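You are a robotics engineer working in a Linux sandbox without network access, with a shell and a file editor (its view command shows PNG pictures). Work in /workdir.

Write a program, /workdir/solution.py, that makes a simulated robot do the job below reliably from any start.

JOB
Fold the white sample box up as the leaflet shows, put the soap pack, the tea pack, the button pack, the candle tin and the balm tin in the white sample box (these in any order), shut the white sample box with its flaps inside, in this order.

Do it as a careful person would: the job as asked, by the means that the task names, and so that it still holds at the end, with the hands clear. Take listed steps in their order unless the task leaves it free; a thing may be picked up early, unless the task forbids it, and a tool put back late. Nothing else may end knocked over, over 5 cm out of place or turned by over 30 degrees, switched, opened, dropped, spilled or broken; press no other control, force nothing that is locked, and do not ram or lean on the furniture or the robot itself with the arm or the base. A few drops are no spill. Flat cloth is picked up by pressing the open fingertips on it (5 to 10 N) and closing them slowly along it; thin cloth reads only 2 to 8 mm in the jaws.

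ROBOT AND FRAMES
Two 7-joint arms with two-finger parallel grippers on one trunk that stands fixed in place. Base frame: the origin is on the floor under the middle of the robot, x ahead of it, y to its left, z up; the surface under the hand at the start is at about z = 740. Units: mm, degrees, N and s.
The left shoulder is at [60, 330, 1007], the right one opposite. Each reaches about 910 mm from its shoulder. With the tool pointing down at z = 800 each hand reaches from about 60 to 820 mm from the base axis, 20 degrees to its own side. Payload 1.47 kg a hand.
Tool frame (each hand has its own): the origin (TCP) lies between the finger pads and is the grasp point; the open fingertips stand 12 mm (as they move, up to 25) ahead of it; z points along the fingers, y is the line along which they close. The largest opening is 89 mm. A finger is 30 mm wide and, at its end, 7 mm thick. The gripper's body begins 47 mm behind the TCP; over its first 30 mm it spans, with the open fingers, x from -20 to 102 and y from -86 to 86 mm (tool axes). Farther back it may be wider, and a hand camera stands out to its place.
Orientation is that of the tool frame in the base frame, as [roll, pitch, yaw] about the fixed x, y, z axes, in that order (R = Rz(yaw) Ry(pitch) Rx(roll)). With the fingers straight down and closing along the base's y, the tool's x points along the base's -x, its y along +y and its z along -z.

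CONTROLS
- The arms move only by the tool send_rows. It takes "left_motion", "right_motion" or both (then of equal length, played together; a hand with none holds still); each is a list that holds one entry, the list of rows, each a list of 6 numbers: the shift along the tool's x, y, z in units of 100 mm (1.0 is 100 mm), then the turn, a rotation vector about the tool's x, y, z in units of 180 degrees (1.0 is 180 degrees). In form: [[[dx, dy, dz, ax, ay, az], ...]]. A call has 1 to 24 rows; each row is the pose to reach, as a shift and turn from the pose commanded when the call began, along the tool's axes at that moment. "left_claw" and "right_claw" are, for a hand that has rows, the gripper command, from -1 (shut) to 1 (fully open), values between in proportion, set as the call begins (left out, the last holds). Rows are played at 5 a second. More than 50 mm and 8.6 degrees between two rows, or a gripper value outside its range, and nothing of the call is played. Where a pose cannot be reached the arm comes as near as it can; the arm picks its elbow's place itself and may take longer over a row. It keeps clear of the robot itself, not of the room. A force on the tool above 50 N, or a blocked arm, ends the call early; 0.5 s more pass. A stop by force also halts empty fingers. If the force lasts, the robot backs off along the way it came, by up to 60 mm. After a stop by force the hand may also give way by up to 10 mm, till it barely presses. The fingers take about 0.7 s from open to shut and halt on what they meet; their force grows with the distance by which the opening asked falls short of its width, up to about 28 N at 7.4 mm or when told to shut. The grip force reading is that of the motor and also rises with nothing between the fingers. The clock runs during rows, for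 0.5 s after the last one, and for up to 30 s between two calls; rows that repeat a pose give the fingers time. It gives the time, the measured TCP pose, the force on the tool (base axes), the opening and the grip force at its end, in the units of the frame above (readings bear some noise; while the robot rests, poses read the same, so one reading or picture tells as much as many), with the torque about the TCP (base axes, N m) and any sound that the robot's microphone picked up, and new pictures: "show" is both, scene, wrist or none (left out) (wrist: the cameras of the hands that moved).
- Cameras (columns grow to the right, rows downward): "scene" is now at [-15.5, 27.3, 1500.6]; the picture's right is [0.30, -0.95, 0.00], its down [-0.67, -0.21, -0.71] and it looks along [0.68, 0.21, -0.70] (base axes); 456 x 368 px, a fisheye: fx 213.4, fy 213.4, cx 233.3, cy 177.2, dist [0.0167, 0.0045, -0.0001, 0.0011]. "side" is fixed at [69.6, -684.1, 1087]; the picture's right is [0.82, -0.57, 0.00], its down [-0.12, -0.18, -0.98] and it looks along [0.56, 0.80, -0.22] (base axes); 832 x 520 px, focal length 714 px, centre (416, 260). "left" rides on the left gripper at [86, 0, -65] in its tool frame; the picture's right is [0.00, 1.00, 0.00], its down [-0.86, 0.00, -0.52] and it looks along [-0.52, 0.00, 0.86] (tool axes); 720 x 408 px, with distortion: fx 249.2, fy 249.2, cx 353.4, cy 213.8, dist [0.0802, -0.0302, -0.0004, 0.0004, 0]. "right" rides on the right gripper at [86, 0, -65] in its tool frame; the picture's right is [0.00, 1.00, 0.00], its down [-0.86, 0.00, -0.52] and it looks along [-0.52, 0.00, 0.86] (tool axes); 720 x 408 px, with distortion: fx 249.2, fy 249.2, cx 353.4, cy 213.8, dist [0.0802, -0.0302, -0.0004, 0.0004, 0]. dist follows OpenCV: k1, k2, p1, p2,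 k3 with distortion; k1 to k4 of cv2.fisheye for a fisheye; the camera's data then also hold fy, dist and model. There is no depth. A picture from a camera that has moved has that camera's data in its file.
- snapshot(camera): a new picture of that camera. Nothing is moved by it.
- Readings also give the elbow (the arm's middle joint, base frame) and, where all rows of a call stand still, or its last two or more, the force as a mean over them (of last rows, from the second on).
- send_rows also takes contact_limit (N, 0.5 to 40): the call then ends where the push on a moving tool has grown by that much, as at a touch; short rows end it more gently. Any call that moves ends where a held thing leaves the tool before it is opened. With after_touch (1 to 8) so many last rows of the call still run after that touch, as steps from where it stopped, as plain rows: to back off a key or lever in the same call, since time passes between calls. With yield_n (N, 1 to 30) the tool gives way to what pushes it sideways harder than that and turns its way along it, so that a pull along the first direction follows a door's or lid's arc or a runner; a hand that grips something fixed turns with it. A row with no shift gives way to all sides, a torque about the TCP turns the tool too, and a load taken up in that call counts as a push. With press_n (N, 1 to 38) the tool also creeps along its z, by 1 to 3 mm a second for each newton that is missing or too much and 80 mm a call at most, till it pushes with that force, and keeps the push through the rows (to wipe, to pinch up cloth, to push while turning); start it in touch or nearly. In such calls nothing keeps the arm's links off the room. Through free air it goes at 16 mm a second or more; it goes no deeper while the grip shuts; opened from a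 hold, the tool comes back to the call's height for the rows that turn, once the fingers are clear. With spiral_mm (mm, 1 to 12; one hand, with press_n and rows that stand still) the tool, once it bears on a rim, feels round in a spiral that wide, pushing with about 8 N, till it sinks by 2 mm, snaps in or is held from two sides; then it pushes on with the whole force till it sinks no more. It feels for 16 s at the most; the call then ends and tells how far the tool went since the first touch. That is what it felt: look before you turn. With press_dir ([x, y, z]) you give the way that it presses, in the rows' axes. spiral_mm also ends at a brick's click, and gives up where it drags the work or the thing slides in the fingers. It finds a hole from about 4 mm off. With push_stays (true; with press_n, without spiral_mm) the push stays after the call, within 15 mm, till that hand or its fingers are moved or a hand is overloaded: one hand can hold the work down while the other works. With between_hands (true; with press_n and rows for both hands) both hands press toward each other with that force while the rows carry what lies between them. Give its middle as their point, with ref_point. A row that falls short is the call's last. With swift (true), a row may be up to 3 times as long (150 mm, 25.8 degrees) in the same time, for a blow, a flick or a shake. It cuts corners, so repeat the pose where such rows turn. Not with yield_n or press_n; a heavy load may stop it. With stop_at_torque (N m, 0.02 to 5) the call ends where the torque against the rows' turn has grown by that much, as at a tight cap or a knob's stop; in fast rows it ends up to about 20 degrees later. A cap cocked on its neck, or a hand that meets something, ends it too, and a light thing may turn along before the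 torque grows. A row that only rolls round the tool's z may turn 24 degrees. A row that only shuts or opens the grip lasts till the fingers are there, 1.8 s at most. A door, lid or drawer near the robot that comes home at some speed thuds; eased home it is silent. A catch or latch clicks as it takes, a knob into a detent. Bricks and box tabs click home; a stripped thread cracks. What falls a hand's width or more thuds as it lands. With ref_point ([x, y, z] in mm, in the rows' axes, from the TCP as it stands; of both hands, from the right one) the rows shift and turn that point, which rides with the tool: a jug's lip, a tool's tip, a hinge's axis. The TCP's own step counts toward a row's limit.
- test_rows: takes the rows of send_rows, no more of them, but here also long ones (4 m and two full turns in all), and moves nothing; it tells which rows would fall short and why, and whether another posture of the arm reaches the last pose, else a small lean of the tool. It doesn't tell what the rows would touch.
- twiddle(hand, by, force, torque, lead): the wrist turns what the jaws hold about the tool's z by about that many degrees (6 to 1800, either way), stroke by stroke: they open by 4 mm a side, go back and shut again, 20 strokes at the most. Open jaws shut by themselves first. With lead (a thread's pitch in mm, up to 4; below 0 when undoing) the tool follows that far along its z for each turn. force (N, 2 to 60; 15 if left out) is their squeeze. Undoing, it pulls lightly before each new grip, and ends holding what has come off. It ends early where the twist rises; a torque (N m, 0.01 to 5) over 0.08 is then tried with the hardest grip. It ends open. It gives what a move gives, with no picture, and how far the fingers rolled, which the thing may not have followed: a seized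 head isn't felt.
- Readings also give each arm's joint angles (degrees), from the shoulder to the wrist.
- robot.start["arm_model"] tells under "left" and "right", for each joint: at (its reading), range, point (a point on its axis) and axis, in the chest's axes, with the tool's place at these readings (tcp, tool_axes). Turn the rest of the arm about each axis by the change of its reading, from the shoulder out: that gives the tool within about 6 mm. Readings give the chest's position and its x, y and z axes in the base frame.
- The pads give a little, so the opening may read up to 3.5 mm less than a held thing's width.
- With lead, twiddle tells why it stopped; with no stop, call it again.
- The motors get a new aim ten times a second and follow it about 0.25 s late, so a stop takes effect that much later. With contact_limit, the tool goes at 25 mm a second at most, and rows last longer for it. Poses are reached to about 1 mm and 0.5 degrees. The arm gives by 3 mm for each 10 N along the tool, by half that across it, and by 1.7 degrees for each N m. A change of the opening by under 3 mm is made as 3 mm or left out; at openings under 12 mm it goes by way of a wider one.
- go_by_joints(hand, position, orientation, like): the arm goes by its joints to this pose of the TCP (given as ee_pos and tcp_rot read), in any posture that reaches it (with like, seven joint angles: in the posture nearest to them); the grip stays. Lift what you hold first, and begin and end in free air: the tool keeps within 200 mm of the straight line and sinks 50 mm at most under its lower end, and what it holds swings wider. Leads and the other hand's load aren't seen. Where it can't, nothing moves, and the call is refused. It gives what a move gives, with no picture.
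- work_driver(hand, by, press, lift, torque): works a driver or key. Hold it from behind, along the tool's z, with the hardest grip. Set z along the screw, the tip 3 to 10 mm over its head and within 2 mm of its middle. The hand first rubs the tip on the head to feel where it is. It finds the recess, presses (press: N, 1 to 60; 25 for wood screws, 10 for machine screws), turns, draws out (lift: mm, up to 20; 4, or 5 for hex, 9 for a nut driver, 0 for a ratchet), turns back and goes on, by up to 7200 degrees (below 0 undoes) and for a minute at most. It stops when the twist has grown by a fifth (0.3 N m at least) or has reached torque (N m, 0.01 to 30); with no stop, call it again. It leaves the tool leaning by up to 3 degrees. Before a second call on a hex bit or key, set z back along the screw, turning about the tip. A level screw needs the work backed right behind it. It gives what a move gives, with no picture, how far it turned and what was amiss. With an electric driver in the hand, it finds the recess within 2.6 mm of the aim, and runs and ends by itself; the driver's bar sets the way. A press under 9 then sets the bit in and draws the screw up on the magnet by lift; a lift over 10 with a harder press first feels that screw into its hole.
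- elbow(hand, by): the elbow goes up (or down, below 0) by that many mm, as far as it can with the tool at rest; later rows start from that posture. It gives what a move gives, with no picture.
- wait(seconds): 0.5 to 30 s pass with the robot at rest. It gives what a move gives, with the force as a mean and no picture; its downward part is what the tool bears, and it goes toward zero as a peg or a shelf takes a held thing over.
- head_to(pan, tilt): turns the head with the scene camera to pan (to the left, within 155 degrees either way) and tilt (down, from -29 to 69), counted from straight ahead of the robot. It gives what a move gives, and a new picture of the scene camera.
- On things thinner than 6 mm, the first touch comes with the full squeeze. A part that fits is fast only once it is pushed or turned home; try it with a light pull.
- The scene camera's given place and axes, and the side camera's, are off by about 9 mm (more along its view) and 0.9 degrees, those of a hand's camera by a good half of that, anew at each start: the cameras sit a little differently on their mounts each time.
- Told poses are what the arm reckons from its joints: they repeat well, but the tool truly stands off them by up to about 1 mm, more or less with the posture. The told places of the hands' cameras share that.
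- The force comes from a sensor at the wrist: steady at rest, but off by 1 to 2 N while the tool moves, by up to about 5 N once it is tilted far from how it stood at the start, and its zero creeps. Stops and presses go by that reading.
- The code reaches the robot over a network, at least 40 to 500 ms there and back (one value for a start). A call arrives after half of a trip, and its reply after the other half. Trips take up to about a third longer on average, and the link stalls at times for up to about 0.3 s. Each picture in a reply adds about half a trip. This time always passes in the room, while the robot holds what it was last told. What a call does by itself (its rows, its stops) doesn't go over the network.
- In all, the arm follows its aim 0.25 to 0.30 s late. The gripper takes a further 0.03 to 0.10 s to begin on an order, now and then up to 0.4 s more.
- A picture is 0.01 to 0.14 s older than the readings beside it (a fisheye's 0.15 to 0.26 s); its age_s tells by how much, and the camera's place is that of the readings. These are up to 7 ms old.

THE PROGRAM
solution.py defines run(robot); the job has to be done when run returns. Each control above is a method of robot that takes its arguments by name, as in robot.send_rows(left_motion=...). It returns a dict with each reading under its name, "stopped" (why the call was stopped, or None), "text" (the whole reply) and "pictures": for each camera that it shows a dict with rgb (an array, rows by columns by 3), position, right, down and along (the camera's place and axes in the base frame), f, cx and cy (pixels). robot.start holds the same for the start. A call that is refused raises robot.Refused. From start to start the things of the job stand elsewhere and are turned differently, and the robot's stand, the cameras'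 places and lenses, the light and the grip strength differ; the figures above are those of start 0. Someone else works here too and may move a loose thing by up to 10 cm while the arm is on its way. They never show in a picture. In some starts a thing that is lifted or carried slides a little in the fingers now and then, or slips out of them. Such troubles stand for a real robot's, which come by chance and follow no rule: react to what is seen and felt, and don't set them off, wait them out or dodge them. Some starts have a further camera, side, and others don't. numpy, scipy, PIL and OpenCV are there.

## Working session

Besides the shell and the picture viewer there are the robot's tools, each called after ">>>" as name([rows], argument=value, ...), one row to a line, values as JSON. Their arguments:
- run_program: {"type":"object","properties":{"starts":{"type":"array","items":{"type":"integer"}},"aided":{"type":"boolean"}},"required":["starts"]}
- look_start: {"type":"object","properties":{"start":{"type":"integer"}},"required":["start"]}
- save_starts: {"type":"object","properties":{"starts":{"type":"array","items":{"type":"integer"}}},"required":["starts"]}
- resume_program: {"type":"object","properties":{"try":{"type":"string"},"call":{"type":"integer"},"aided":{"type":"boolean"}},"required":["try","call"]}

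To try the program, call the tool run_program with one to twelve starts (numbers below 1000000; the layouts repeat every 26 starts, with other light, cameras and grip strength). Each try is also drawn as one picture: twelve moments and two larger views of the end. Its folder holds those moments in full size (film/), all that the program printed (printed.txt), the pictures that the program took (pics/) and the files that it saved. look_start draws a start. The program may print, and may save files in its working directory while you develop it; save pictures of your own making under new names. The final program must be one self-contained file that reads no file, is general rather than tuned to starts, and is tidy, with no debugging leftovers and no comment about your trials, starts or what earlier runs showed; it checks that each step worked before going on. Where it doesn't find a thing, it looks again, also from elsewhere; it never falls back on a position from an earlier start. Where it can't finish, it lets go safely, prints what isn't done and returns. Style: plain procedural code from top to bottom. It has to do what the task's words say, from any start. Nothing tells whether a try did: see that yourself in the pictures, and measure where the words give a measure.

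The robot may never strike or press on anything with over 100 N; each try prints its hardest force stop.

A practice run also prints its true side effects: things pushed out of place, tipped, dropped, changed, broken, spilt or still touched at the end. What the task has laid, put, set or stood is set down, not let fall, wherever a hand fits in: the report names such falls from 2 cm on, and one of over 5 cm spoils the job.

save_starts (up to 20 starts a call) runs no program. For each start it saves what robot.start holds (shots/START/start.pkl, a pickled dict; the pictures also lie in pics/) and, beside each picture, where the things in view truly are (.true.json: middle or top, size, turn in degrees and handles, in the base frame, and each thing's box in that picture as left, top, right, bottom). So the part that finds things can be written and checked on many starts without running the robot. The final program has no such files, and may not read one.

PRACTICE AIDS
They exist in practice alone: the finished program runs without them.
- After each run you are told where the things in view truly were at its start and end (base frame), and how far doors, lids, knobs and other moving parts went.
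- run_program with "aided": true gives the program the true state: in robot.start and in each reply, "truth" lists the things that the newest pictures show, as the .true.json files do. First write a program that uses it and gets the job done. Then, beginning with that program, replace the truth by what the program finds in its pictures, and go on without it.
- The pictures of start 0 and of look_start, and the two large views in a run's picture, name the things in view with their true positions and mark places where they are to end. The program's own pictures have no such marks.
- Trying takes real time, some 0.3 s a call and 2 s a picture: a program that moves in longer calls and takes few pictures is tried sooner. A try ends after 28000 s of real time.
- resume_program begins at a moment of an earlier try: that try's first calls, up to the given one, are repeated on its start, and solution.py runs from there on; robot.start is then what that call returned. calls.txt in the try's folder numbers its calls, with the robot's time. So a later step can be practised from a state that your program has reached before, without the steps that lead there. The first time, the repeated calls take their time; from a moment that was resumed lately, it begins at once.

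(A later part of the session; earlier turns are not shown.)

>>> run_program(starts=[46,47,48,49,50,51,52,53,54,55,56,57], aided=true)

```text
start 46: the program ran to its end; ended at 998 s after 538 calls; force stops 0; side effects: none; picture: runs/078_start46/film.png
truly, at the start (base frame, mm): white sample box middle [644.0, 177.0, 741.0], turned 21.0 degrees; soap pack middle [541.0, -59.0, 749.0], turned -9.0 degrees; white sample box inside top [643.0, 178.0, 743.0], turned 21.0 degrees; tea pack middle [739.0, -214.0, 749.0], turned 103.0 degrees; button pack middle [777.0, -21.0, 748.0], turned 60.0 degrees; candle tin middle [733.0, -104.0, 749.0], turned 44.0 degrees; balm tin middle [639.0, -105.0, 749.0], turned -160.0 degrees; white sample box left back ear middle [501.0, 232.0, 741.0], turned to 0.0 degrees (shut 90.0, open 0.0); white sample box left side middle [538.0, 136.0, 741.0], turned to -0.0 degrees (shut 90.0, open 0.0); white sample box left front ear middle [575.0, 40.0, 741.0], turned to -0.0 degrees (shut 90.0, open 0.0); white sample box left lid wing middle [475.0, 331.0, 741.0], turned to 0.0 degrees (shut 90.0, open 0.0); white sample box back wall middle [607.0, 273.0, 741.0], turned to -0.0 degrees (shut 90.0, open 0.0); white sample box inner wall middle [702.0, 25.0, 741.0], turned to -0.0 degrees (shut 90.0, open 0.0); white sample box wall top middle [692.0, 53.0, 741.0], turned to -0.0 degrees (shut 90.0, open 0.0)
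truly, at the end (base frame, mm): white sample box middle [463.0, -132.0, 741.0], turned 0.0 degrees; soap pack middle [407.0, -156.0, 752.0], turned -90.0 degrees; white sample box inside top [463.0, -130.0, 743.0], turned 0.0 degrees; tea pack middle [515.0, -154.0, 752.0], turned 90.0 degrees; button pack middle [459.0, -154.0, 751.0], turned 0.0 degrees; candle tin middle [428.0, -96.0, 752.0], turned 18.0 degrees; balm tin middle [494.0, -94.0, 752.0], turned 169.0 degrees; white sample box wall top middle [463.0, -205.0, 795.0], turned to 89.1 degrees (shut 90.0, open 0.0); white sample box right front ear middle [521.0, -205.0, 768.0], turned to 89.6 degrees (shut 90.0, open 0.0); white sample box lid flap middle [463.0, -197.0, 775.0], turned to 88.3 degrees (shut 90.0, open 0.0); white sample box front wall middle [463.0, -208.0, 768.0], turned to 89.5 degrees (shut 90.0, open 0.0); white sample box inner wall middle [463.0, -201.0, 768.0], turned to 90.1 degrees (shut 90.0, open 0.0); white sample box lid middle [463.0, -124.0, 796.0], turned to 91.3 degrees (shut 90.0, open 0.0); white sample box left front ear middle [406.0, -206.0, 768.0], turned to 89.6 degrees (shut 90.0, open 0.0); white sample box right lid wing middle [545.0, -127.0, 776.0], turned to 89.2 degrees (shut 90.0, open 0.0); white sample box right side middle [550.0, -131.0, 768.0], turned to 89.5 degrees (shut 90.0, open 0.0)
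truly, parts that move: white sample box left back ear turns from 90 (shut) to 0 (open) degrees: 0 at the start, -27.9 to 152.7 on the way, 90 at the end; white sample box left side turns from 90 (shut) to 0 (open) degrees: -0 at the start, -0 to 146.9 on the way, 89.5 at the end; white sample box left front ear turns from 90 (shut) to 0 (open) degrees: -0 at the start, -27.9 to 152.4 on the way, 89.6 at the end; white sample box left lid wing turns from 90 (shut) to 0 (open) degrees: 0 at the start, 0 to 150.3 on the way, 89.1 at the end; white sample box back wall turns from 90 (shut) to 0 (open) degrees: -0 at the start, -0.2 to 90.5 on the way, 87.5 at the end; white sample box inner wall turns from 90 (shut) to 0 (open) degrees: -0 at the start, -0 to 109.2 on the way, 90.1 at the end; white sample box wall top turns from 90 (shut) to 0 (open) degrees: -0 at the start, -0 to 97.4 on the way, 89.1 at the end; white sample box lid flap turns from 90 (shut) to 0 (open) degrees: 0 at the start, 0 to 142.2 on the way, 88.3 at the end
Trouble: the left hand cannot get where it has to @242
The box is folded, packed and shut. @538

start 47: the program ran to its end; ended at 957 s after 526 calls; force stops 0; side effects: none; picture: runs/078_start47/film.png
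truly, at the start (base frame, mm): white sample box middle [454.0, 133.0, 741.0], turned 20.0 degrees; soap pack middle [844.0, -119.0, 749.0], turned -5.0 degrees; white sample box inside top [453.0, 135.0, 743.0], turned 20.0 degrees; tea pack middle [633.0, -15.0, 749.0], turned -52.0 degrees; button pack middle [807.0, 49.0, 748.0], turned 71.0 degrees; candle tin middle [589.0, -104.0, 749.0], turned 157.0 degrees; balm tin middle [720.0, 42.0, 749.0], turned -170.0 degrees; white sample box back wall middle [418.0, 230.0, 741.0], turned to -0.0 degrees (shut 90.0, open 0.0); white sample box left side middle [348.0, 94.0, 741.0], turned to -0.0 degrees (shut 90.0, open 0.0); white sample box left back ear middle [312.0, 190.0, 741.0], turned to 0.0 degrees (shut 90.0, open 0.0); white sample box inner wall middle [510.0, -19.0, 741.0], turned to -0.0 degrees (shut 90.0, open 0.0); white sample box right side middle [560.0, 173.0, 741.0], turned to -0.0 degrees (shut 90.0, open 0.0); white sample box right back ear middle [524.0, 269.0, 741.0], turned to 0.0 degrees (shut 90.0, open 0.0); white sample box left front ear middle [384.0, -2.0, 741.0], turned to -0.0 degrees (shut 90.0, open 0.0); white sample box front wall middle [490.0, 37.0, 741.0], turned to -0.0 degrees (shut 90.0, open 0.0); white sample box wall top middle [500.0, 9.0, 741.0], turned to -0.0 degrees (shut 90.0, open 0.0)
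truly, at the end (base frame, mm): white sample box middle [469.0, -138.0, 741.0], turned 1.0 degrees; soap pack middle [413.0, -160.0, 752.0], turned -90.0 degrees; white sample box inside top [469.0, -136.0, 743.0], turned 1.0 degrees; tea pack middle [523.0, -160.0, 752.0], turned -90.0 degrees; button pack middle [465.0, -161.0, 751.0], turned 0.0 degrees; candle tin middle [436.0, -100.0, 752.0], turned 131.0 degrees; balm tin middle [502.0, -100.0, 752.0], turned 149.0 degrees; white sample box wall top middle [470.0, -211.0, 795.0], turned to 90.0 degrees (shut 90.0, open 0.0); white sample box right front ear middle [527.0, -210.0, 768.0], turned to 89.6 degrees (shut 90.0, open 0.0); white sample box lid flap middle [470.0, -203.0, 776.0], turned to 88.4 degrees (shut 90.0, open 0.0); white sample box front wall middle [470.0, -214.0, 768.0], turned to 89.5 degrees (shut 90.0, open 0.0); white sample box inner wall middle [470.0, -207.0, 768.0], turned to 89.3 degrees (shut 90.0, open 0.0); white sample box lid middle [469.0, -130.0, 796.0], turned to 91.2 degrees (shut 90.0, open 0.0); white sample box left front ear middle [413.0, -212.0, 768.0], turned to 89.6 degrees (shut 90.0, open 0.0); white sample box right lid wing middle [551.0, -133.0, 776.0], turned to 89.4 degrees (shut 90.0, open 0.0); white sample box right side middle [556.0, -137.0, 768.0], turned to 89.5 degrees (shut 90.0, open 0.0)
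truly, parts that move: white sample box back wall turns from 90 (shut) to 0 (open) degrees: -0 at the start, -0.2 to 90.5 on the way, 87.5 at the end; white sample box left side turns from 90 (shut) to 0 (open) degrees: -0 at the start, -0 to 148.2 on the way, 89.2 at the end; white sample box left back ear turns from 90 (shut) to 0 (open) degrees: 0 at the start, -33.8 to 152.7 on the way, 90 at the end; white sample box inner wall turns from 90 (shut) to 0 (open) degrees: -0 at the start, -0 to 108.9 on the way, 89.3 at the end; white sample box right side turns from 90 (shut) to 0 (open) degrees: -0 at the start, -0 to 143.6 on the way, 89.5 at the end; white sample box right back ear turns from 90 (shut) to 0 (open) degrees: 0 at the start, -20.6 to 152.4 on the way, 90 at the end; white sample box left front ear turns from 90 (shut) to 0 (open) degrees: -0 at the start, -33.8 to 151.6 on the way, 89.6 at the end; white sample box front wall turns from 90 (shut) to 0 (open) degrees: -0 at the start, -0 to 90 on the way, 89.5 at the end
The box is folded, packed and shut. @526

start 48: the program ran to its end; ended at 1157 s after 540 calls; force stops 0; side effects: none; picture: runs/078_start48/film.png
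truly, at the start (base frame, mm): white sample box middle [576.0, 212.0, 742.0], turned -20.0 degrees; soap pack middle [505.0, -79.0, 749.0], turned 52.0 degrees; white sample box inside top [576.0, 214.0, 743.0], turned -20.0 degrees; tea pack middle [462.0, -229.0, 749.0], turned 2.0 degrees; button pack middle [590.0, -180.0, 748.0], turned -13.0 degrees; candle tin middle [677.0, -170.0, 749.0], turned -35.0 degrees; balm tin middle [630.0, -75.0, 749.0], turned 88.0 degrees; white sample box left front ear middle [435.0, 154.0, 741.0], turned to 0.0 degrees (shut 90.0, open 0.0); white sample box front wall middle [541.0, 115.0, 741.0], turned to 0.0 degrees (shut 90.0, open 0.0); white sample box wall top middle [531.0, 87.0, 741.0], turned to 0.0 degrees (shut 90.0, open 0.0); white sample box inner wall middle [521.0, 59.0, 741.0], turned to 0.0 degrees (shut 90.0, open 0.0); white sample box left side middle [469.0, 250.0, 742.0], turned to 0.0 degrees (shut 90.0, open 0.0); white sample box right front ear middle [648.0, 78.0, 741.0], turned to -0.0 degrees (shut 90.0, open 0.0); white sample box left back ear middle [504.0, 347.0, 742.0], turned to 0.0 degrees (shut 90.0, open 0.0); white sample box back wall middle [611.0, 309.0, 741.0], turned to -0.0 degrees (shut 90.0, open 0.0); white sample box right side middle [682.0, 174.0, 742.0], turned to 0.0 degrees (shut 90.0, open 0.0)
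truly, at the end (base frame, mm): white sample box middle [465.0, -142.0, 741.0], turned 0.0 degrees; soap pack middle [413.0, -164.0, 752.0], turned -91.0 degrees; white sample box inside top [465.0, -141.0, 743.0], turned 0.0 degrees; tea pack middle [520.0, -166.0, 752.0], turned -90.0 degrees; button pack middle [463.0, -165.0, 751.0], turned -1.0 degrees; candle tin middle [431.0, -106.0, 752.0], turned -56.0 degrees; balm tin middle [500.0, -103.0, 752.0], turned 74.0 degrees; white sample box wall top middle [465.0, -216.0, 795.0], turned to 89.4 degrees (shut 90.0, open 0.0); white sample box lid flap middle [465.0, -208.0, 778.0], turned to 89.1 degrees (shut 90.0, open 0.0); white sample box right front ear middle [522.0, -216.0, 768.0], turned to 89.6 degrees (shut 90.0, open 0.0); white sample box front wall middle [465.0, -219.0, 768.0], turned to 89.5 degrees (shut 90.0, open 0.0); white sample box inner wall middle [465.0, -212.0, 768.0], turned to 89.8 degrees (shut 90.0, open 0.0); white sample box lid middle [465.0, -135.0, 797.0], turned to 90.3 degrees (shut 90.0, open 0.0); white sample box left front ear middle [407.0, -216.0, 768.0], turned to 89.6 degrees (shut 90.0, open 0.0); white sample box right lid wing middle [547.0, -140.0, 777.0], turned to 90.2 degrees (shut 90.0, open 0.0); white sample box right side middle [552.0, -143.0, 768.0], turned to 89.4 degrees (shut 90.0, open 0.0)
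truly, parts that move: white sample box left front ear turns from 90 (shut) to 0 (open) degrees: 0 at the start, -27.9 to 152 on the way, 89.6 at the end; white sample box front wall turns from 90 (shut) to 0 (open) degrees: 0 at the start, 0 to 90.5 on the way, 89.5 at the end; white sample box wall top turns from 90 (shut) to 0 (open) degrees: 0 at the start, 0 to 97.6 on the way, 89.4 at the end; white sample box inner wall turns from 90 (shut) to 0 (open) degrees: 0 at the start, 0 to 109.8 on the way, 89.8 at the end; white sample box left side turns from 90 (shut) to 0 (open) degrees: 0 at the start, 0 to 146.6 on the way, 89.4 at the end; white sample box right front ear turns from 90 (shut) to 0 (open) degrees: -0 at the start, -21.3 to 149.5 on the way, 89.6 at the end; white sample box left back ear turns from 90 (shut) to 0 (open) degrees: 0 at the start, -27.9 to 154.3 on the way, 90 at the end; white sample box back wall turns from 90 (shut) to 0 (open) degrees: -0 at the start, -0.2 to 90.5 on the way, 87.5 at the end
STOP @26 stopped in row 15 (right hand): the held thing left the tool; the commanded pose is now the measured one @26
The box is folded, packed and shut. @540

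start 49: the program ran to its end; ended at 1115 s after 530 calls; force stops 1, the hardest at 50 N; side effects: none; picture: runs/078_start49/film.png
truly, at the start (base frame, mm): white sample box middle [630.0, 327.0, 741.0], turned -2.0 degrees; soap pack middle [554.0, -50.0, 749.0], turned 7.0 degrees; white sample box inside top [630.0, 328.0, 743.0], turned -2.0 degrees; tea pack middle [517.0, 39.0, 749.0], turned 47.0 degrees; button pack middle [732.0, -71.0, 748.0], turned 163.0 degrees; candle tin middle [493.0, 156.0, 749.0], turned -40.0 degrees; balm tin middle [636.0, 77.0, 749.0], turned 42.0 degrees; white sample box left front ear middle [514.0, 228.0, 741.0], turned to -0.0 degrees (shut 90.0, open 0.0); white sample box left side middle [517.0, 330.0, 741.0], turned to -0.0 degrees (shut 90.0, open 0.0); white sample box left back ear middle [520.0, 433.0, 741.0], turned to 0.0 degrees (shut 90.0, open 0.0); white sample box front wall middle [627.0, 224.0, 741.0], turned to -0.0 degrees (shut 90.0, open 0.0); white sample box wall top middle [626.0, 194.0, 741.0], turned to -0.0 degrees (shut 90.0, open 0.0); white sample box inner wall middle [625.0, 164.0, 741.0], turned to -0.0 degrees (shut 90.0, open 0.0); white sample box back wall middle [633.0, 430.0, 741.0], turned to -0.0 degrees (shut 90.0, open 0.0); white sample box left lid wing middle [534.0, 534.0, 741.0], turned to 0.0 degrees (shut 90.0, open 0.0)
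truly, at the end (base frame, mm): white sample box middle [469.0, -138.0, 741.0], turned 0.0 degrees; soap pack middle [415.0, -160.0, 752.0], turned -90.0 degrees; white sample box inside top [469.0, -136.0, 743.0], turned 0.0 degrees; tea pack middle [523.0, -159.0, 752.0], turned -90.0 degrees; button pack middle [466.0, -160.0, 751.0], turned -180.0 degrees; candle tin middle [435.0, -102.0, 752.0], turned -99.0 degrees; balm tin middle [501.0, -100.0, 752.0], turned -4.0 degrees; white sample box wall top middle [469.0, -212.0, 795.0], turned to 89.7 degrees (shut 90.0, open 0.0); white sample box lid flap middle [469.0, -203.0, 777.0], turned to 88.9 degrees (shut 90.0, open 0.0); white sample box right front ear middle [527.0, -211.0, 768.0], turned to 89.6 degrees (shut 90.0, open 0.0); white sample box front wall middle [469.0, -215.0, 768.0], turned to 89.5 degrees (shut 90.0, open 0.0); white sample box inner wall middle [469.0, -208.0, 768.0], turned to 89.5 degrees (shut 90.0, open 0.0); white sample box lid middle [469.0, -131.0, 797.0], turned to 90.5 degrees (shut 90.0, open 0.0); white sample box left front ear middle [412.0, -212.0, 768.0], turned to 89.6 degrees (shut 90.0, open 0.0); white sample box right lid wing middle [551.0, -134.0, 777.0], turned to 90.0 degrees (shut 90.0, open 0.0); white sample box right side middle [556.0, -138.0, 768.0], turned to 89.4 degrees (shut 90.0, open 0.0)
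truly, parts that move: white sample box left front ear turns from 90 (shut) to 0 (open) degrees: -0 at the start, -29 to 151.6 on the way, 89.6 at the end; white sample box left side turns from 90 (shut) to 0 (open) degrees: -0 at the start, -0 to 147.1 on the way, 89.3 at the end; white sample box left back ear turns from 90 (shut) to 0 (open) degrees: 0 at the start, -28.9 to 153.8 on the way, 89.7 at the end; white sample box front wall turns from 90 (shut) to 0 (open) degrees: -0 at the start, -0 to 90 on the way, 89.5 at the end; white sample box wall top turns from 90 (shut) to 0 (open) degrees: -0 at the start, -0 to 97.1 on the way, 89.7 at the end; white sample box inner wall turns from 90 (shut) to 0 (open) degrees: -0 at the start, -0 to 109.4 on the way, 89.5 at the end; white sample box back wall turns from 90 (shut) to 0 (open) degrees: -0 at the start, -0.2 to 90.5 on the way, 87.5 at the end; white sample box left lid wing turns from 90 (shut) to 0 (open) degrees: 0 at the start, 0 to 148.9 on the way, 88.4 at the end
STOP @158 stopped in row 3 (left hand): the force on the tool passed its limit at 50 N (the readings are from after the  @158
Trouble: a hand ran into something @158
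The box is folded, packed and shut. @530

start 50: the program ran to its end; ended at 1107 s after 533 calls; force stops 0; side effects: none; picture: runs/078_start50/film.png
truly, at the start (base frame, mm): white sample box middle [506.0, 137.0, 741.0], turned 87.0 degrees; soap pack middle [679.0, -45.0, 749.0], turned 53.0 degrees; white sample box inside top [504.0, 138.0, 743.0], turned 87.0 degrees; tea pack middle [696.0, -135.0, 749.0], turned 176.0 degrees; button pack middle [558.0, -48.0, 748.0], turned 172.0 degrees; candle tin middle [718.0, -206.0, 749.0], turned 18.0 degrees; balm tin middle [768.0, 165.0, 749.0], turned -88.0 degrees; white sample box right side middle [512.0, 250.0, 741.0], turned to -0.0 degrees (shut 90.0, open 0.0); white sample box right back ear middle [410.0, 256.0, 741.0], turned to 0.0 degrees (shut 90.0, open 0.0); white sample box back wall middle [403.0, 143.0, 741.0], turned to -0.0 degrees (shut 90.0, open 0.0); white sample box right front ear middle [614.0, 245.0, 741.0], turned to -0.0 degrees (shut 90.0, open 0.0); white sample box right lid wing middle [307.0, 251.0, 741.0], turned to 0.0 degrees (shut 90.0, open 0.0); white sample box front wall middle [609.0, 132.0, 741.0], turned to -0.0 degrees (shut 90.0, open 0.0); white sample box lid middle [305.0, 149.0, 741.0], turned to -0.0 degrees (shut 90.0, open 0.0); white sample box wall top middle [639.0, 130.0, 741.0], turned to 0.0 degrees (shut 90.0, open 0.0); white sample box left side middle [500.0, 24.0, 741.0], turned to -0.0 degrees (shut 90.0, open 0.0)
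truly, at the end (base frame, mm): white sample box middle [467.0, -137.0, 741.0], turned 0.0 degrees; soap pack middle [412.0, -160.0, 752.0], turned -90.0 degrees; white sample box inside top [467.0, -135.0, 743.0], turned 0.0 degrees; tea pack middle [521.0, -158.0, 752.0], turned 90.0 degrees; button pack middle [463.0, -161.0, 751.0], turned 180.0 degrees; candle tin middle [433.0, -101.0, 752.0], turned -26.0 degrees; balm tin middle [499.0, -100.0, 752.0], turned -126.0 degrees; white sample box wall top middle [468.0, -210.0, 795.0], turned to 88.8 degrees (shut 90.0, open 0.0); white sample box lid flap middle [468.0, -202.0, 778.0], turned to 89.1 degrees (shut 90.0, open 0.0); white sample box right front ear middle [525.0, -210.0, 768.0], turned to 89.6 degrees (shut 90.0, open 0.0); white sample box front wall middle [468.0, -214.0, 768.0], turned to 89.5 degrees (shut 90.0, open 0.0); white sample box inner wall middle [468.0, -207.0, 769.0], turned to 90.4 degrees (shut 90.0, open 0.0); white sample box lid middle [467.0, -130.0, 797.0], turned to 90.3 degrees (shut 90.0, open 0.0); white sample box left front ear middle [411.0, -211.0, 768.0], turned to 89.6 degrees (shut 90.0, open 0.0); white sample box right lid wing middle [550.0, -133.0, 777.0], turned to 88.0 degrees (shut 90.0, open 0.0); white sample box right side middle [554.0, -136.0, 768.0], turned to 89.4 degrees (shut 90.0, open 0.0)
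truly, parts that move: white sample box right side turns from 90 (shut) to 0 (open) degrees: -0 at the start, -0 to 144.9 on the way, 89.4 at the end; white sample box right back ear turns from 90 (shut) to 0 (open) degrees: 0 at the start, -24 to 150.9 on the way, 90 at the end; white sample box back wall turns from 90 (shut) to 0 (open) degrees: -0 at the start, -0.2 to 90.5 on the way, 87.4 at the end; white sample box right front ear turns from 90 (shut) to 0 (open) degrees: -0 at the start, -24 to 149.7 on the way, 89.6 at the end; white sample box right lid wing turns from 90 (shut) to 0 (open) degrees: 0 at the start, 0 to 147.7 on the way, 88 at the end; white sample box front wall turns from 90 (shut) to 0 (open) degrees: -0 at the start, -0 to 89.9 on the way, 89.5 at the end; white sample box lid turns from 90 (shut) to 0 (open) degrees: -0 at the start, -0.3 to 91 on the way, 90.3 at the end; white sample box wall top turns from 90 (shut) to 0 (open) degrees: 0 at the start, -0.1 to 97.1 on the way, 88.8 at the end
The box is folded, packed and shut. @533

start 51: the program ran to its end; ended at 976 s after 493 calls; force stops 0; side effects: none; picture: runs/078_start51/film.png
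truly, at the start (base frame, mm): white sample box middle [548.0, 236.0, 741.0], turned 52.0 degrees; soap pack middle [640.0, -122.0, 749.0], turned 145.0 degrees; white sample box inside top [547.0, 237.0, 743.0], turned 52.0 degrees; tea pack middle [702.0, -276.0, 749.0], turned 94.0 degrees; button pack middle [755.0, -52.0, 748.0], turned -139.0 degrees; candle tin middle [672.0, -38.0, 749.0], turned 127.0 degrees; balm tin middle [549.0, -148.0, 749.0], turned -169.0 degrees; white sample box left side middle [479.0, 146.0, 741.0], turned to -0.0 degrees (shut 90.0, open 0.0); white sample box left back ear middle [398.0, 209.0, 741.0], turned to 0.0 degrees (shut 90.0, open 0.0); white sample box left front ear middle [560.0, 83.0, 741.0], turned to -0.0 degrees (shut 90.0, open 0.0); white sample box back wall middle [466.0, 299.0, 741.0], turned to -0.0 degrees (shut 90.0, open 0.0); white sample box left lid wing middle [324.0, 280.0, 741.0], turned to 0.0 degrees (shut 90.0, open 0.0); white sample box front wall middle [630.0, 172.0, 741.0], turned to -0.0 degrees (shut 90.0, open 0.0); white sample box wall top middle [653.0, 154.0, 741.0], turned to -0.0 degrees (shut 90.0, open 0.0); white sample box lid middle [389.0, 359.0, 741.0], turned to 0.0 degrees (shut 90.0, open 0.0); white sample box inner wall middle [677.0, 136.0, 741.0], turned to -0.0 degrees (shut 90.0, open 0.0)
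truly, at the end (base frame, mm): white sample box middle [468.0, -137.0, 741.0], turned 1.0 degrees; soap pack middle [414.0, -162.0, 752.0], turned 90.0 degrees; white sample box inside top [468.0, -136.0, 743.0], turned 1.0 degrees; tea pack middle [522.0, -160.0, 752.0], turned 90.0 degrees; button pack middle [467.0, -161.0, 751.0], turned -180.0 degrees; candle tin middle [436.0, -102.0, 752.0], turned 91.0 degrees; balm tin middle [500.0, -100.0, 752.0], turned 167.0 degrees; white sample box wall top middle [469.0, -211.0, 795.0], turned to 89.9 degrees (shut 90.0, open 0.0); white sample box right front ear middle [526.0, -210.0, 768.0], turned to 89.6 degrees (shut 90.0, open 0.0); white sample box lid flap middle [469.0, -203.0, 776.0], turned to 88.4 degrees (shut 90.0, open 0.0); white sample box front wall middle [469.0, -214.0, 768.0], turned to 89.5 degrees (shut 90.0, open 0.0); white sample box inner wall middle [469.0, -207.0, 768.0], turned to 89.3 degrees (shut 90.0, open 0.0); white sample box lid middle [468.0, -130.0, 796.0], turned to 91.2 degrees (shut 90.0, open 0.0); white sample box left front ear middle [412.0, -211.0, 768.0], turned to 89.6 degrees (shut 90.0, open 0.0); white sample box right lid wing middle [550.0, -133.0, 776.0], turned to 89.1 degrees (shut 90.0, open 0.0); white sample box right side middle [555.0, -136.0, 768.0], turned to 89.5 degrees (shut 90.0, open 0.0)
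truly, parts that move: white sample box left side turns from 90 (shut) to 0 (open) degrees: -0 at the start, -0 to 148.1 on the way, 89.4 at the end; white sample box left back ear turns from 90 (shut) to 0 (open) degrees: 0 at the start, -33.5 to 153.6 on the way, 90 at the end; white sample box left front ear turns from 90 (shut) to 0 (open) degrees: -0 at the start, -33.6 to 151.4 on the way, 89.6 at the end; white sample box back wall turns from 90 (shut) to 0 (open) degrees: -0 at the start, -0.4 to 90.5 on the way, 87.5 at the end; white sample box left lid wing turns from 90 (shut) to 0 (open) degrees: 0 at the start, 0 to 148 on the way, 88 at the end; white sample box front wall turns from 90 (shut) to 0 (open) degrees: -0 at the start, -0 to 90 on the way, 89.5 at the end; white sample box wall top turns from 90 (shut) to 0 (open) degrees: -0 at the start, -0.1 to 97.3 on the way, 89.9 at the end; white sample box lid turns from 90 (shut) to 0 (open) degrees: 0 at the start, -0.4 to 91.9 on the way, 91.2 at the end
The box is folded, packed and shut. @493

start 52: the program ran to its end; ended at 964 s after 524 calls; force stops 1, the hardest at 50 N; side effects: none; picture: runs/078_start52/film.png
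truly, at the start (base frame, mm): white sample box middle [523.0, 194.0, 741.0], turned 32.0 degrees; soap pack middle [717.0, -232.0, 749.0], turned 29.0 degrees; white sample box inside top [522.0, 196.0, 743.0], turned 32.0 degrees; tea pack middle [599.0, -151.0, 749.0], turned 70.0 degrees; button pack middle [734.0, -95.0, 748.0], turned -170.0 degrees; candle tin middle [638.0, -11.0, 749.0], turned -125.0 degrees; balm tin middle [478.0, -43.0, 749.0], turned -56.0 degrees; white sample box left side middle [427.0, 134.0, 741.0], turned to -0.0 degrees (shut 90.0, open 0.0); white sample box left back ear middle [373.0, 222.0, 741.0], turned to 0.0 degrees (shut 90.0, open 0.0); white sample box left front ear middle [481.0, 47.0, 741.0], turned to -0.0 degrees (shut 90.0, open 0.0); white sample box back wall middle [468.0, 282.0, 741.0], turned to -0.0 degrees (shut 90.0, open 0.0); white sample box front wall middle [577.0, 107.0, 741.0], turned to -0.0 degrees (shut 90.0, open 0.0); white sample box wall top middle [593.0, 81.0, 741.0], turned to -0.0 degrees (shut 90.0, open 0.0); white sample box inner wall middle [609.0, 56.0, 741.0], turned to -0.0 degrees (shut 90.0, open 0.0); white sample box left lid wing middle [328.0, 314.0, 741.0], turned to 0.0 degrees (shut 90.0, open 0.0); white sample box right side middle [619.0, 254.0, 741.0], turned to -0.0 degrees (shut 90.0, open 0.0)
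truly, at the end (base frame, mm): white sample box middle [468.0, -139.0, 741.0], turned 1.0 degrees; soap pack middle [413.0, -160.0, 752.0], turned -90.0 degrees; white sample box inside top [468.0, -137.0, 743.0], turned 1.0 degrees; tea pack middle [521.0, -157.0, 752.0], turned -90.0 degrees; button pack middle [464.0, -162.0, 751.0], turned -180.0 degrees; candle tin middle [434.0, -102.0, 752.0], turned -163.0 degrees; balm tin middle [500.0, -101.0, 752.0], turned -93.0 degrees; white sample box wall top middle [469.0, -212.0, 795.0], turned to 88.7 degrees (shut 90.0, open 0.0); white sample box right front ear middle [526.0, -211.0, 768.0], turned to 89.6 degrees (shut 90.0, open 0.0); white sample box lid flap middle [468.0, -204.0, 776.0], turned to 88.5 degrees (shut 90.0, open 0.0); white sample box front wall middle [469.0, -215.0, 768.0], turned to 89.5 degrees (shut 90.0, open 0.0); white sample box inner wall middle [469.0, -208.0, 769.0], turned to 90.5 degrees (shut 90.0, open 0.0); white sample box lid middle [468.0, -131.0, 796.0], turned to 91.0 degrees (shut 90.0, open 0.0); white sample box left front ear middle [411.0, -213.0, 768.0], turned to 89.6 degrees (shut 90.0, open 0.0); white sample box right lid wing middle [550.0, -134.0, 776.0], turned to 89.7 degrees (shut 90.0, open 0.0); white sample box right side middle [555.0, -138.0, 768.0], turned to 89.5 degrees (shut 90.0, open 0.0)
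truly, parts that move: white sample box left side turns from 90 (shut) to 0 (open) degrees: -0 at the start, -0 to 146.8 on the way, 89.1 at the end; white sample box left back ear turns from 90 (shut) to 0 (open) degrees: 0 at the start, -27.9 to 153.1 on the way, 90 at the end; white sample box left front ear turns from 90 (shut) to 0 (open) degrees: -0 at the start, -27.9 to 150.5 on the way, 89.6 at the end; white sample box back wall turns from 90 (shut) to 0 (open) degrees: -0 at the start, -0.2 to 90.5 on the way, 87.5 at the end; white sample box front wall turns from 90 (shut) to 0 (open) degrees: -0 at the start, -0 to 90 on the way, 89.5 at the end; white sample box wall top turns from 90 (shut) to 0 (open) degrees: -0 at the start, -0 to 97.1 on the way, 88.7 at the end; white sample box inner wall turns from 90 (shut) to 0 (open) degrees: -0 at the start, -0 to 107.9 on the way, 90.5 at the end; white sample box left lid wing turns from 90 (shut) to 0 (open) degrees: 0 at the start, 0 to 149.8 on the way, 89 at the end
STOP @93 stopped in row 14 (left hand): the force on the tool passed its limit at 50 N (the readings are from after the @93
Trouble: a hand ran into something @93
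STOP @274 stopped in row 3 (right hand): the held thing left the tool; the commanded pose is now the measured one @274
The box is folded, packed and shut. @524

start 53: the program ran to its end; ended at 1066 s after 495 calls; force stops 0; side effects: none; picture: runs/078_start53/film.png
truly, at the start (base frame, mm): white sample box middle [481.0, 86.0, 741.0], turned 37.0 degrees; soap pack middle [500.0, -311.0, 749.0], turned 89.0 degrees; white sample box inside top [480.0, 87.0, 743.0], turned 37.0 degrees; tea pack middle [569.0, -201.0, 749.0], turned 1.0 degrees; button pack middle [488.0, -161.0, 748.0], turned 42.0 degrees; candle tin middle [693.0, -176.0, 749.0], turned -100.0 degrees; balm tin middle [339.0, -158.0, 749.0], turned -31.0 degrees; white sample box left side middle [391.0, 18.0, 741.0], turned to -0.0 degrees (shut 90.0, open 0.0); white sample box front wall middle [544.0, 4.0, 741.0], turned to -0.0 degrees (shut 90.0, open 0.0); white sample box back wall middle [418.0, 168.0, 741.0], turned to -0.0 degrees (shut 90.0, open 0.0); white sample box left front ear middle [453.0, -64.0, 741.0], turned to -0.0 degrees (shut 90.0, open 0.0); white sample box wall top middle [562.0, -20.0, 741.0], turned to -0.0 degrees (shut 90.0, open 0.0); white sample box left back ear middle [329.0, 99.0, 741.0], turned to 0.0 degrees (shut 90.0, open 0.0); white sample box right side middle [571.0, 155.0, 741.0], turned to -0.0 degrees (shut 90.0, open 0.0); white sample box inner wall middle [579.0, -43.0, 741.0], turned to -0.0 degrees (shut 90.0, open 0.0); white sample box right front ear middle [633.0, 73.0, 741.0], turned to -0.0 degrees (shut 90.0, open 0.0)
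truly, at the end (base frame, mm): white sample box middle [469.0, -136.0, 741.0], turned 1.0 degrees; soap pack middle [414.0, -161.0, 752.0], turned 91.0 degrees; white sample box inside top [469.0, -135.0, 743.0], turned 1.0 degrees; tea pack middle [523.0, -159.0, 752.0], turned -89.0 degrees; button pack middle [467.0, -158.0, 751.0], turned 0.0 degrees; candle tin middle [437.0, -100.0, 752.0], turned -119.0 degrees; balm tin middle [503.0, -99.0, 752.0], turned -68.0 degrees; white sample box wall top middle [470.0, -210.0, 794.0], turned to 90.6 degrees (shut 90.0, open 0.0); white sample box lid flap middle [470.0, -201.0, 779.0], turned to 89.3 degrees (shut 90.0, open 0.0); white sample box right front ear middle [527.0, -209.0, 768.0], turned to 89.6 degrees (shut 90.0, open 0.0); white sample box front wall middle [470.0, -213.0, 768.0], turned to 89.5 degrees (shut 90.0, open 0.0); white sample box inner wall middle [470.0, -206.0, 768.0], turned to 88.6 degrees (shut 90.0, open 0.0); white sample box lid middle [469.0, -129.0, 798.0], turned to 90.0 degrees (shut 90.0, open 0.0); white sample box left front ear middle [413.0, -210.0, 768.0], turned to 89.6 degrees (shut 90.0, open 0.0); white sample box right lid wing middle [551.0, -132.0, 778.0], turned to 90.0 degrees (shut 90.0, open 0.0); white sample box right side middle [556.0, -135.0, 768.0], turned to 89.5 degrees (shut 90.0, open 0.0)
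truly, parts that move: white sample box left side turns from 90 (shut) to 0 (open) degrees: -0 at the start, -0 to 146.8 on the way, 89.4 at the end; white sample box front wall turns from 90 (shut) to 0 (open) degrees: -0 at the start, -0 to 89.9 on the way, 89.5 at the end; white sample box back wall turns from 90 (shut) to 0 (open) degrees: -0 at the start, -0.2 to 90.5 on the way, 87.4 at the end; white sample box left front ear turns from 90 (shut) to 0 (open) degrees: -0 at the start, -27.9 to 152.6 on the way, 89.6 at the end; white sample box wall top turns from 90 (shut) to 0 (open) degrees: -0 at the start, -0 to 97.1 on the way, 90.6 at the end; white sample box left back ear turns from 90 (shut) to 0 (open) degrees: 0 at the start, -27.9 to 152.2 on the way, 90 at the end; white sample box right side turns from 90 (shut) to 0 (open) degrees: -0 at the start, -0 to 145.3 on the way, 89.5 at the end; white sample box inner wall turns from 90 (shut) to 0 (open) degrees: -0 at the start, -0 to 109.1 on the way, 88.6 at the end
The box is folded, packed and shut. @495

start 54: the program ran to its end; ended at 1061 s after 525 calls; force stops 0; side effects: none; picture: runs/078_start54/film.png
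truly, at the start (base frame, mm): white sample box middle [526.0, 308.0, 741.0], turned 76.0 degrees; soap pack middle [533.0, 99.0, 749.0], turned 114.0 degrees; white sample box inside top [524.0, 308.0, 743.0], turned 76.0 degrees; tea pack middle [625.0, -1.0, 749.0], turned -108.0 degrees; button pack middle [730.0, 57.0, 748.0], turned 46.0 degrees; candle tin middle [731.0, -41.0, 749.0], turned 116.0 degrees; balm tin middle [840.0, -19.0, 749.0], turned 24.0 degrees; white sample box left lid wing middle [303.0, 257.0, 741.0], turned to 0.0 degrees (shut 90.0, open 0.0); white sample box left back ear middle [400.0, 222.0, 741.0], turned to 0.0 degrees (shut 90.0, open 0.0); white sample box lid middle [330.0, 355.0, 741.0], turned to -0.0 degrees (shut 90.0, open 0.0); white sample box back wall middle [425.0, 332.0, 741.0], turned to -0.0 degrees (shut 90.0, open 0.0); white sample box lid flap middle [239.0, 377.0, 741.0], turned to -0.0 degrees (shut 90.0, open 0.0); white sample box left front ear middle [599.0, 174.0, 741.0], turned to -0.0 degrees (shut 90.0, open 0.0); white sample box left side middle [499.0, 198.0, 741.0], turned to -0.0 degrees (shut 90.0, open 0.0); white sample box right lid wing middle [351.0, 455.0, 741.0], turned to 0.0 degrees (shut 90.0, open 0.0); white sample box right back ear middle [453.0, 442.0, 741.0], turned to 0.0 degrees (shut 90.0, open 0.0)
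truly, at the end (base frame, mm): white sample box middle [468.0, -137.0, 741.0], turned 1.0 degrees; soap pack middle [416.0, -162.0, 752.0], turned 91.0 degrees; white sample box inside top [468.0, -135.0, 743.0], turned 1.0 degrees; tea pack middle [525.0, -159.0, 752.0], turned 91.0 degrees; button pack middle [468.0, -160.0, 751.0], turned 2.0 degrees; candle tin middle [433.0, -100.0, 752.0], turned 81.0 degrees; balm tin middle [502.0, -99.0, 752.0], turned -1.0 degrees; white sample box wall top middle [469.0, -211.0, 795.0], turned to 89.0 degrees (shut 90.0, open 0.0); white sample box lid flap middle [469.0, -202.0, 778.0], turned to 89.1 degrees (shut 90.0, open 0.0); white sample box right front ear middle [527.0, -210.0, 768.0], turned to 89.6 degrees (shut 90.0, open 0.0); white sample box front wall middle [469.0, -214.0, 768.0], turned to 89.5 degrees (shut 90.0, open 0.0); white sample box inner wall middle [469.0, -207.0, 768.0], turned to 90.2 degrees (shut 90.0, open 0.0); white sample box lid middle [468.0, -130.0, 797.0], turned to 90.3 degrees (shut 90.0, open 0.0); white sample box left front ear middle [412.0, -211.0, 768.0], turned to 89.6 degrees (shut 90.0, open 0.0); white sample box right lid wing middle [551.0, -133.0, 777.0], turned to 88.4 degrees (shut 90.0, open 0.0); white sample box right side middle [555.0, -136.0, 768.0], turned to 89.4 degrees (shut 90.0, open 0.0)
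truly, parts that move: white sample box left lid wing turns from 90 (shut) to 0 (open) degrees: 0 at the start, 0 to 147.3 on the way, 87.9 at the end; white sample box left back ear turns from 90 (shut) to 0 (open) degrees: 0 at the start, -27.9 to 152.7 on the way, 90 at the end; white sample box lid turns from 90 (shut) to 0 (open) degrees: -0 at the start, -0.4 to 91.2 on the way, 90.3 at the end; white sample box back wall turns from 90 (shut) to 0 (open) degrees: -0 at the start, -0.5 to 90.5 on the way, 87.4 at the end; white sample box lid flap turns from 90 (shut) to 0 (open) degrees: -0 at the start, -0 to 141.3 on the way, 89.1 at the end; white sample box left front ear turns from 90 (shut) to 0 (open) degrees: -0 at the start, -27.9 to 150.2 on the way, 89.6 at the end; white sample box left side turns from 90 (shut) to 0 (open) degrees: -0 at the start, -0 to 146.7 on the way, 89.2 at the end; white sample box right lid wing turns from 90 (shut) to 0 (open) degrees: 0 at the start, 0 to 148.6 on the way, 88.4 at the end
STOP @270 stopped in row 3 (right hand): the held thing left the tool; the commanded pose is now the measured one @270
STOP @273 stopped in row 3 (right hand): the held thing left the tool; the commanded pose is now the measured one @273
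The box is folded, packed and shut. @525

start 55: the program ran to its end; ended at 978 s after 512 calls; force stops 0; side effects: none; picture: runs/078_start55/film.png
truly, at the start (base frame, mm): white sample box middle [539.0, 283.0, 741.0], turned 17.0 degrees; soap pack middle [488.0, -35.0, 749.0], turned 130.0 degrees; white sample box inside top [539.0, 285.0, 743.0], turned 17.0 degrees; tea pack middle [567.0, 32.0, 749.0], turned 94.0 degrees; button pack middle [523.0, -159.0, 748.0], turned -22.0 degrees; candle tin middle [724.0, 69.0, 749.0], turned 140.0 degrees; balm tin middle [640.0, -55.0, 749.0], turned -164.0 degrees; white sample box left side middle [431.0, 251.0, 741.0], turned to -0.0 degrees (shut 90.0, open 0.0); white sample box left front ear middle [460.0, 152.0, 741.0], turned to -0.0 degrees (shut 90.0, open 0.0); white sample box front wall middle [569.0, 184.0, 741.0], turned to -0.0 degrees (shut 90.0, open 0.0); white sample box left back ear middle [402.0, 349.0, 741.0], turned to 0.0 degrees (shut 90.0, open 0.0); white sample box wall top middle [577.0, 155.0, 741.0], turned to -0.0 degrees (shut 90.0, open 0.0); white sample box back wall middle [510.0, 382.0, 741.0], turned to -0.0 degrees (shut 90.0, open 0.0); white sample box inner wall middle [586.0, 127.0, 741.0], turned to -0.0 degrees (shut 90.0, open 0.0); white sample box right side middle [648.0, 315.0, 741.0], turned to -0.0 degrees (shut 90.0, open 0.0); white sample box right front ear middle [677.0, 217.0, 741.0], turned to -0.0 degrees (shut 90.0, open 0.0)
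truly, at the end (base frame, mm): white sample box middle [469.0, -137.0, 741.0], turned 1.0 degrees; soap pack middle [414.0, -162.0, 752.0], turned 90.0 degrees; white sample box inside top [469.0, -135.0, 743.0], turned 1.0 degrees; tea pack middle [522.0, -159.0, 752.0], turned 90.0 degrees; button pack middle [466.0, -158.0, 751.0], turned 0.0 degrees; candle tin middle [436.0, -100.0, 752.0], turned 119.0 degrees; balm tin middle [501.0, -99.0, 752.0], turned 169.0 degrees; white sample box wall top middle [470.0, -210.0, 795.0], turned to 89.9 degrees (shut 90.0, open 0.0); white sample box right front ear middle [527.0, -210.0, 768.0], turned to 89.6 degrees (shut 90.0, open 0.0); white sample box lid flap middle [470.0, -202.0, 775.0], turned to 88.3 degrees (shut 90.0, open 0.0); white sample box front wall middle [470.0, -214.0, 768.0], turned to 89.5 degrees (shut 90.0, open 0.0); white sample box inner wall middle [470.0, -207.0, 768.0], turned to 89.3 degrees (shut 90.0, open 0.0); white sample box lid middle [469.0, -130.0, 796.0], turned to 91.3 degrees (shut 90.0, open 0.0); white sample box left front ear middle [412.0, -211.0, 768.0], turned to 89.6 degrees (shut 90.0, open 0.0); white sample box right lid wing middle [550.0, -132.0, 776.0], turned to 91.0 degrees (shut 90.0, open 0.0); white sample box right side middle [555.0, -136.0, 768.0], turned to 89.5 degrees (shut 90.0, open 0.0)
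truly, parts that move: white sample box left side turns from 90 (shut) to 0 (open) degrees: -0 at the start, -0 to 148.4 on the way, 89.5 at the end; white sample box left front ear turns from 90 (shut) to 0 (open) degrees: -0 at the start, -34.7 to 150.2 on the way, 89.6 at the end; white sample box front wall turns from 90 (shut) to 0 (open) degrees: -0 at the start, -0 to 90 on the way, 89.5 at the end; white sample box left back ear turns from 90 (shut) to 0 (open) degrees: 0 at the start, -34.7 to 152.1 on the way, 89.9 at the end; white sample box wall top turns from 90 (shut) to 0 (open) degrees: -0 at the start, -0 to 97.3 on the way, 89.9 at the end; white sample box back wall turns from 90 (shut) to 0 (open) degrees: -0 at the start, -0.2 to 90.5 on the way, 87.5 at the end; white sample box inner wall turns from 90 (shut) to 0 (open) degrees: -0 at the start, -0 to 109.8 on the way, 89.3 at the end; white sample box right side turns from 90 (shut) to 0 (open) degrees: -0 at the start, -0 to 144.4 on the way, 89.5 at the end
The box is folded, packed and shut. @512

start 56: the program ran to its end; ended at 924 s after 509 calls; force stops 0; side effects: none; picture: runs/078_start56/film.png
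truly, at the start (base frame, mm): white sample box middle [613.0, 259.0, 741.0], turned -2.0 degrees; soap pack middle [567.0, -116.0, 749.0], turned -28.0 degrees; white sample box inside top [613.0, 260.0, 743.0], turned -2.0 degrees; tea pack middle [455.0, -172.0, 749.0], turned 81.0 degrees; button pack middle [583.0, -210.0, 748.0], turned -110.0 degrees; candle tin middle [657.0, -116.0, 749.0], turned 23.0 degrees; balm tin middle [656.0, -7.0, 749.0], turned 13.0 degrees; white sample box left front ear middle [497.0, 159.0, 741.0], turned to -0.0 degrees (shut 90.0, open 0.0); white sample box left side middle [500.0, 262.0, 741.0], turned to -0.0 degrees (shut 90.0, open 0.0); white sample box front wall middle [610.0, 156.0, 741.0], turned to -0.0 degrees (shut 90.0, open 0.0); white sample box wall top middle [609.0, 126.0, 741.0], turned to -0.0 degrees (shut 90.0, open 0.0); white sample box inner wall middle [608.0, 96.0, 741.0], turned to -0.0 degrees (shut 90.0, open 0.0); white sample box left back ear middle [503.0, 364.0, 741.0], turned to 0.0 degrees (shut 90.0, open 0.0); white sample box back wall middle [616.0, 362.0, 741.0], turned to -0.0 degrees (shut 90.0, open 0.0); white sample box right front ear middle [723.0, 153.0, 741.0], turned to -0.0 degrees (shut 90.0, open 0.0); white sample box right side middle [726.0, 256.0, 741.0], turned to -0.0 degrees (shut 90.0, open 0.0)
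truly, at the end (base frame, mm): white sample box middle [468.0, -136.0, 741.0], turned 1.0 degrees; soap pack middle [412.0, -160.0, 752.0], turned -89.0 degrees; white sample box inside top [468.0, -134.0, 743.0], turned 1.0 degrees; tea pack middle [521.0, -158.0, 752.0], turned 91.0 degrees; button pack middle [464.0, -157.0, 751.0], turned -180.0 degrees; candle tin middle [436.0, -99.0, 752.0], turned -7.0 degrees; balm tin middle [500.0, -99.0, 752.0], turned -22.0 degrees; white sample box wall top middle [469.0, -209.0, 795.0], turned to 88.1 degrees (shut 90.0, open 0.0); white sample box lid flap middle [469.0, -201.0, 779.0], turned to 89.3 degrees (shut 90.0, open 0.0); white sample box right front ear middle [526.0, -208.0, 768.0], turned to 89.6 degrees (shut 90.0, open 0.0); white sample box front wall middle [469.0, -212.0, 768.0], turned to 89.5 degrees (shut 90.0, open 0.0); white sample box inner wall middle [469.0, -205.0, 769.0], turned to 91.1 degrees (shut 90.0, open 0.0); white sample box lid middle [468.0, -128.0, 798.0], turned to 90.1 degrees (shut 90.0, open 0.0); white sample box left front ear middle [411.0, -209.0, 768.0], turned to 89.6 degrees (shut 90.0, open 0.0); white sample box right lid wing middle [550.0, -132.0, 777.0], turned to 90.2 degrees (shut 90.0, open 0.0); white sample box right side middle [555.0, -135.0, 768.0], turned to 89.5 degrees (shut 90.0, open 0.0)
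truly, parts that move: white sample box left front ear turns from 90 (shut) to 0 (open) degrees: -0 at the start, -27.9 to 151.5 on the way, 89.6 at the end; white sample box left side turns from 90 (shut) to 0 (open) degrees: -0 at the start, -0 to 146.6 on the way, 89.5 at the end; white sample box front wall turns from 90 (shut) to 0 (open) degrees: -0 at the start, -0.1 to 89.9 on the way, 89.5 at the end; white sample box wall top turns from 90 (shut) to 0 (open) degrees: -0 at the start, -0 to 96.5 on the way, 88.1 at the end; white sample box inner wall turns from 90 (shut) to 0 (open) degrees: -0 at the start, -0 to 109 on the way, 91.1 at the end; white sample box left back ear turns from 90 (shut) to 0 (open) degrees: 0 at the start, -27.9 to 153.5 on the way, 90 at the end; white sample box back wall turns from 90 (shut) to 0 (open) degrees: -0 at the start, -0.3 to 90.5 on the way, 87.4 at the end; white sample box right front ear turns from 90 (shut) to 0 (open) degrees: -0 at the start, -26.3 to 149.8 on the way, 89.6 at the end
STOP @254 stopped in row 3 (right hand): the held thing left the tool; the commanded pose is now the measured one @254
STOP @257 stopped in row 3 (right hand): the held thing left the tool; the commanded pose is now the measured one @257
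The box is folded, packed and shut. @509

start 57: the program ran to its end; ended at 1073 s after 567 calls; force stops 0; side effects: none; picture: runs/078_start57/film.png
truly, at the start (base frame, mm): white sample box middle [531.0, 154.0, 741.0], turned 108.0 degrees; soap pack middle [646.0, -57.0, 749.0], turned -172.0 degrees; white sample box inside top [530.0, 153.0, 743.0], turned 108.0 degrees; tea pack middle [596.0, -143.0, 749.0], turned 158.0 degrees; button pack middle [511.0, -82.0, 748.0], turned -158.0 degrees; candle tin middle [501.0, -165.0, 749.0], turned -128.0 degrees; balm tin middle [681.0, -164.0, 749.0], turned 131.0 degrees; white sample box back wall middle [433.0, 121.0, 741.0], turned to -0.0 degrees (shut 90.0, open 0.0); white sample box right side middle [496.0, 261.0, 741.0], turned to -0.0 degrees (shut 90.0, open 0.0); white sample box right back ear middle [398.0, 229.0, 741.0], turned to 0.0 degrees (shut 90.0, open 0.0); white sample box front wall middle [629.0, 186.0, 741.0], turned to -0.0 degrees (shut 90.0, open 0.0); white sample box lid middle [340.0, 91.0, 741.0], turned to 0.0 degrees (shut 90.0, open 0.0); white sample box left side middle [567.0, 46.0, 741.0], turned to -0.0 degrees (shut 90.0, open 0.0); white sample box left back ear middle [470.0, 14.0, 741.0], turned to 0.0 degrees (shut 90.0, open 0.0); white sample box right front ear middle [593.0, 293.0, 741.0], turned to -0.0 degrees (shut 90.0, open 0.0); white sample box right lid wing middle [305.0, 187.0, 741.0], turned to 0.0 degrees (shut 90.0, open 0.0)
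truly, at the end (base frame, mm): white sample box middle [465.0, -145.0, 741.0], turned 0.0 degrees; soap pack middle [411.0, -166.0, 752.0], turned 91.0 degrees; white sample box inside top [465.0, -143.0, 743.0], turned 0.0 degrees; tea pack middle [518.0, -164.0, 752.0], turned 91.0 degrees; button pack middle [461.0, -166.0, 751.0], turned -179.0 degrees; candle tin middle [431.0, -106.0, 752.0], turned -157.0 degrees; balm tin middle [497.0, -105.0, 752.0], turned 105.0 degrees; white sample box wall top middle [466.0, -218.0, 795.0], turned to 88.6 degrees (shut 90.0, open 0.0); white sample box right front ear middle [523.0, -217.0, 768.0], turned to 89.6 degrees (shut 90.0, open 0.0); white sample box lid flap middle [465.0, -210.0, 776.0], turned to 88.6 degrees (shut 90.0, open 0.0); white sample box front wall middle [466.0, -221.0, 768.0], turned to 89.5 degrees (shut 90.0, open 0.0); white sample box inner wall middle [466.0, -214.0, 769.0], turned to 90.6 degrees (shut 90.0, open 0.0); white sample box lid middle [465.0, -137.0, 796.0], turned to 90.9 degrees (shut 90.0, open 0.0); white sample box left front ear middle [408.0, -218.0, 768.0], turned to 89.6 degrees (shut 90.0, open 0.0); white sample box right lid wing middle [548.0, -140.0, 776.0], turned to 88.4 degrees (shut 90.0, open 0.0); white sample box right side middle [552.0, -144.0, 768.0], turned to 89.5 degrees (shut 90.0, open 0.0)
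truly, parts that move: white sample box back wall turns from 90 (shut) to 0 (open) degrees: -0 at the start, -0.2 to 90.5 on the way, 87.5 at the end; white sample box right side turns from 90 (shut) to 0 (open) degrees: -0 at the start, -0 to 145.8 on the way, 89.5 at the end; white sample box right back ear turns from 90 (shut) to 0 (open) degrees: 0 at the start, -26.6 to 150.9 on the way, 90 at the end; white sample box front wall turns from 90 (shut) to 0 (open) degrees: -0 at the start, -0 to 90 on the way, 89.5 at the end; white sample box lid turns from 90 (shut) to 0 (open) degrees: 0 at the start, -0.3 to 91.8 on the way, 90.9 at the end; white sample box left side turns from 90 (shut) to 0 (open) degrees: -0 at the start, -0 to 146.6 on the way, 89.1 at the end; white sample box left back ear turns from 90 (shut) to 0 (open) degrees: 0 at the start, -27.9 to 152.7 on the way, 90 at the end; white sample box right front ear turns from 90 (shut) to 0 (open) degrees: -0 at the start, -26.7 to 150.6 on the way, 89.6 at the end
The box is folded, packed and shut. @567
```

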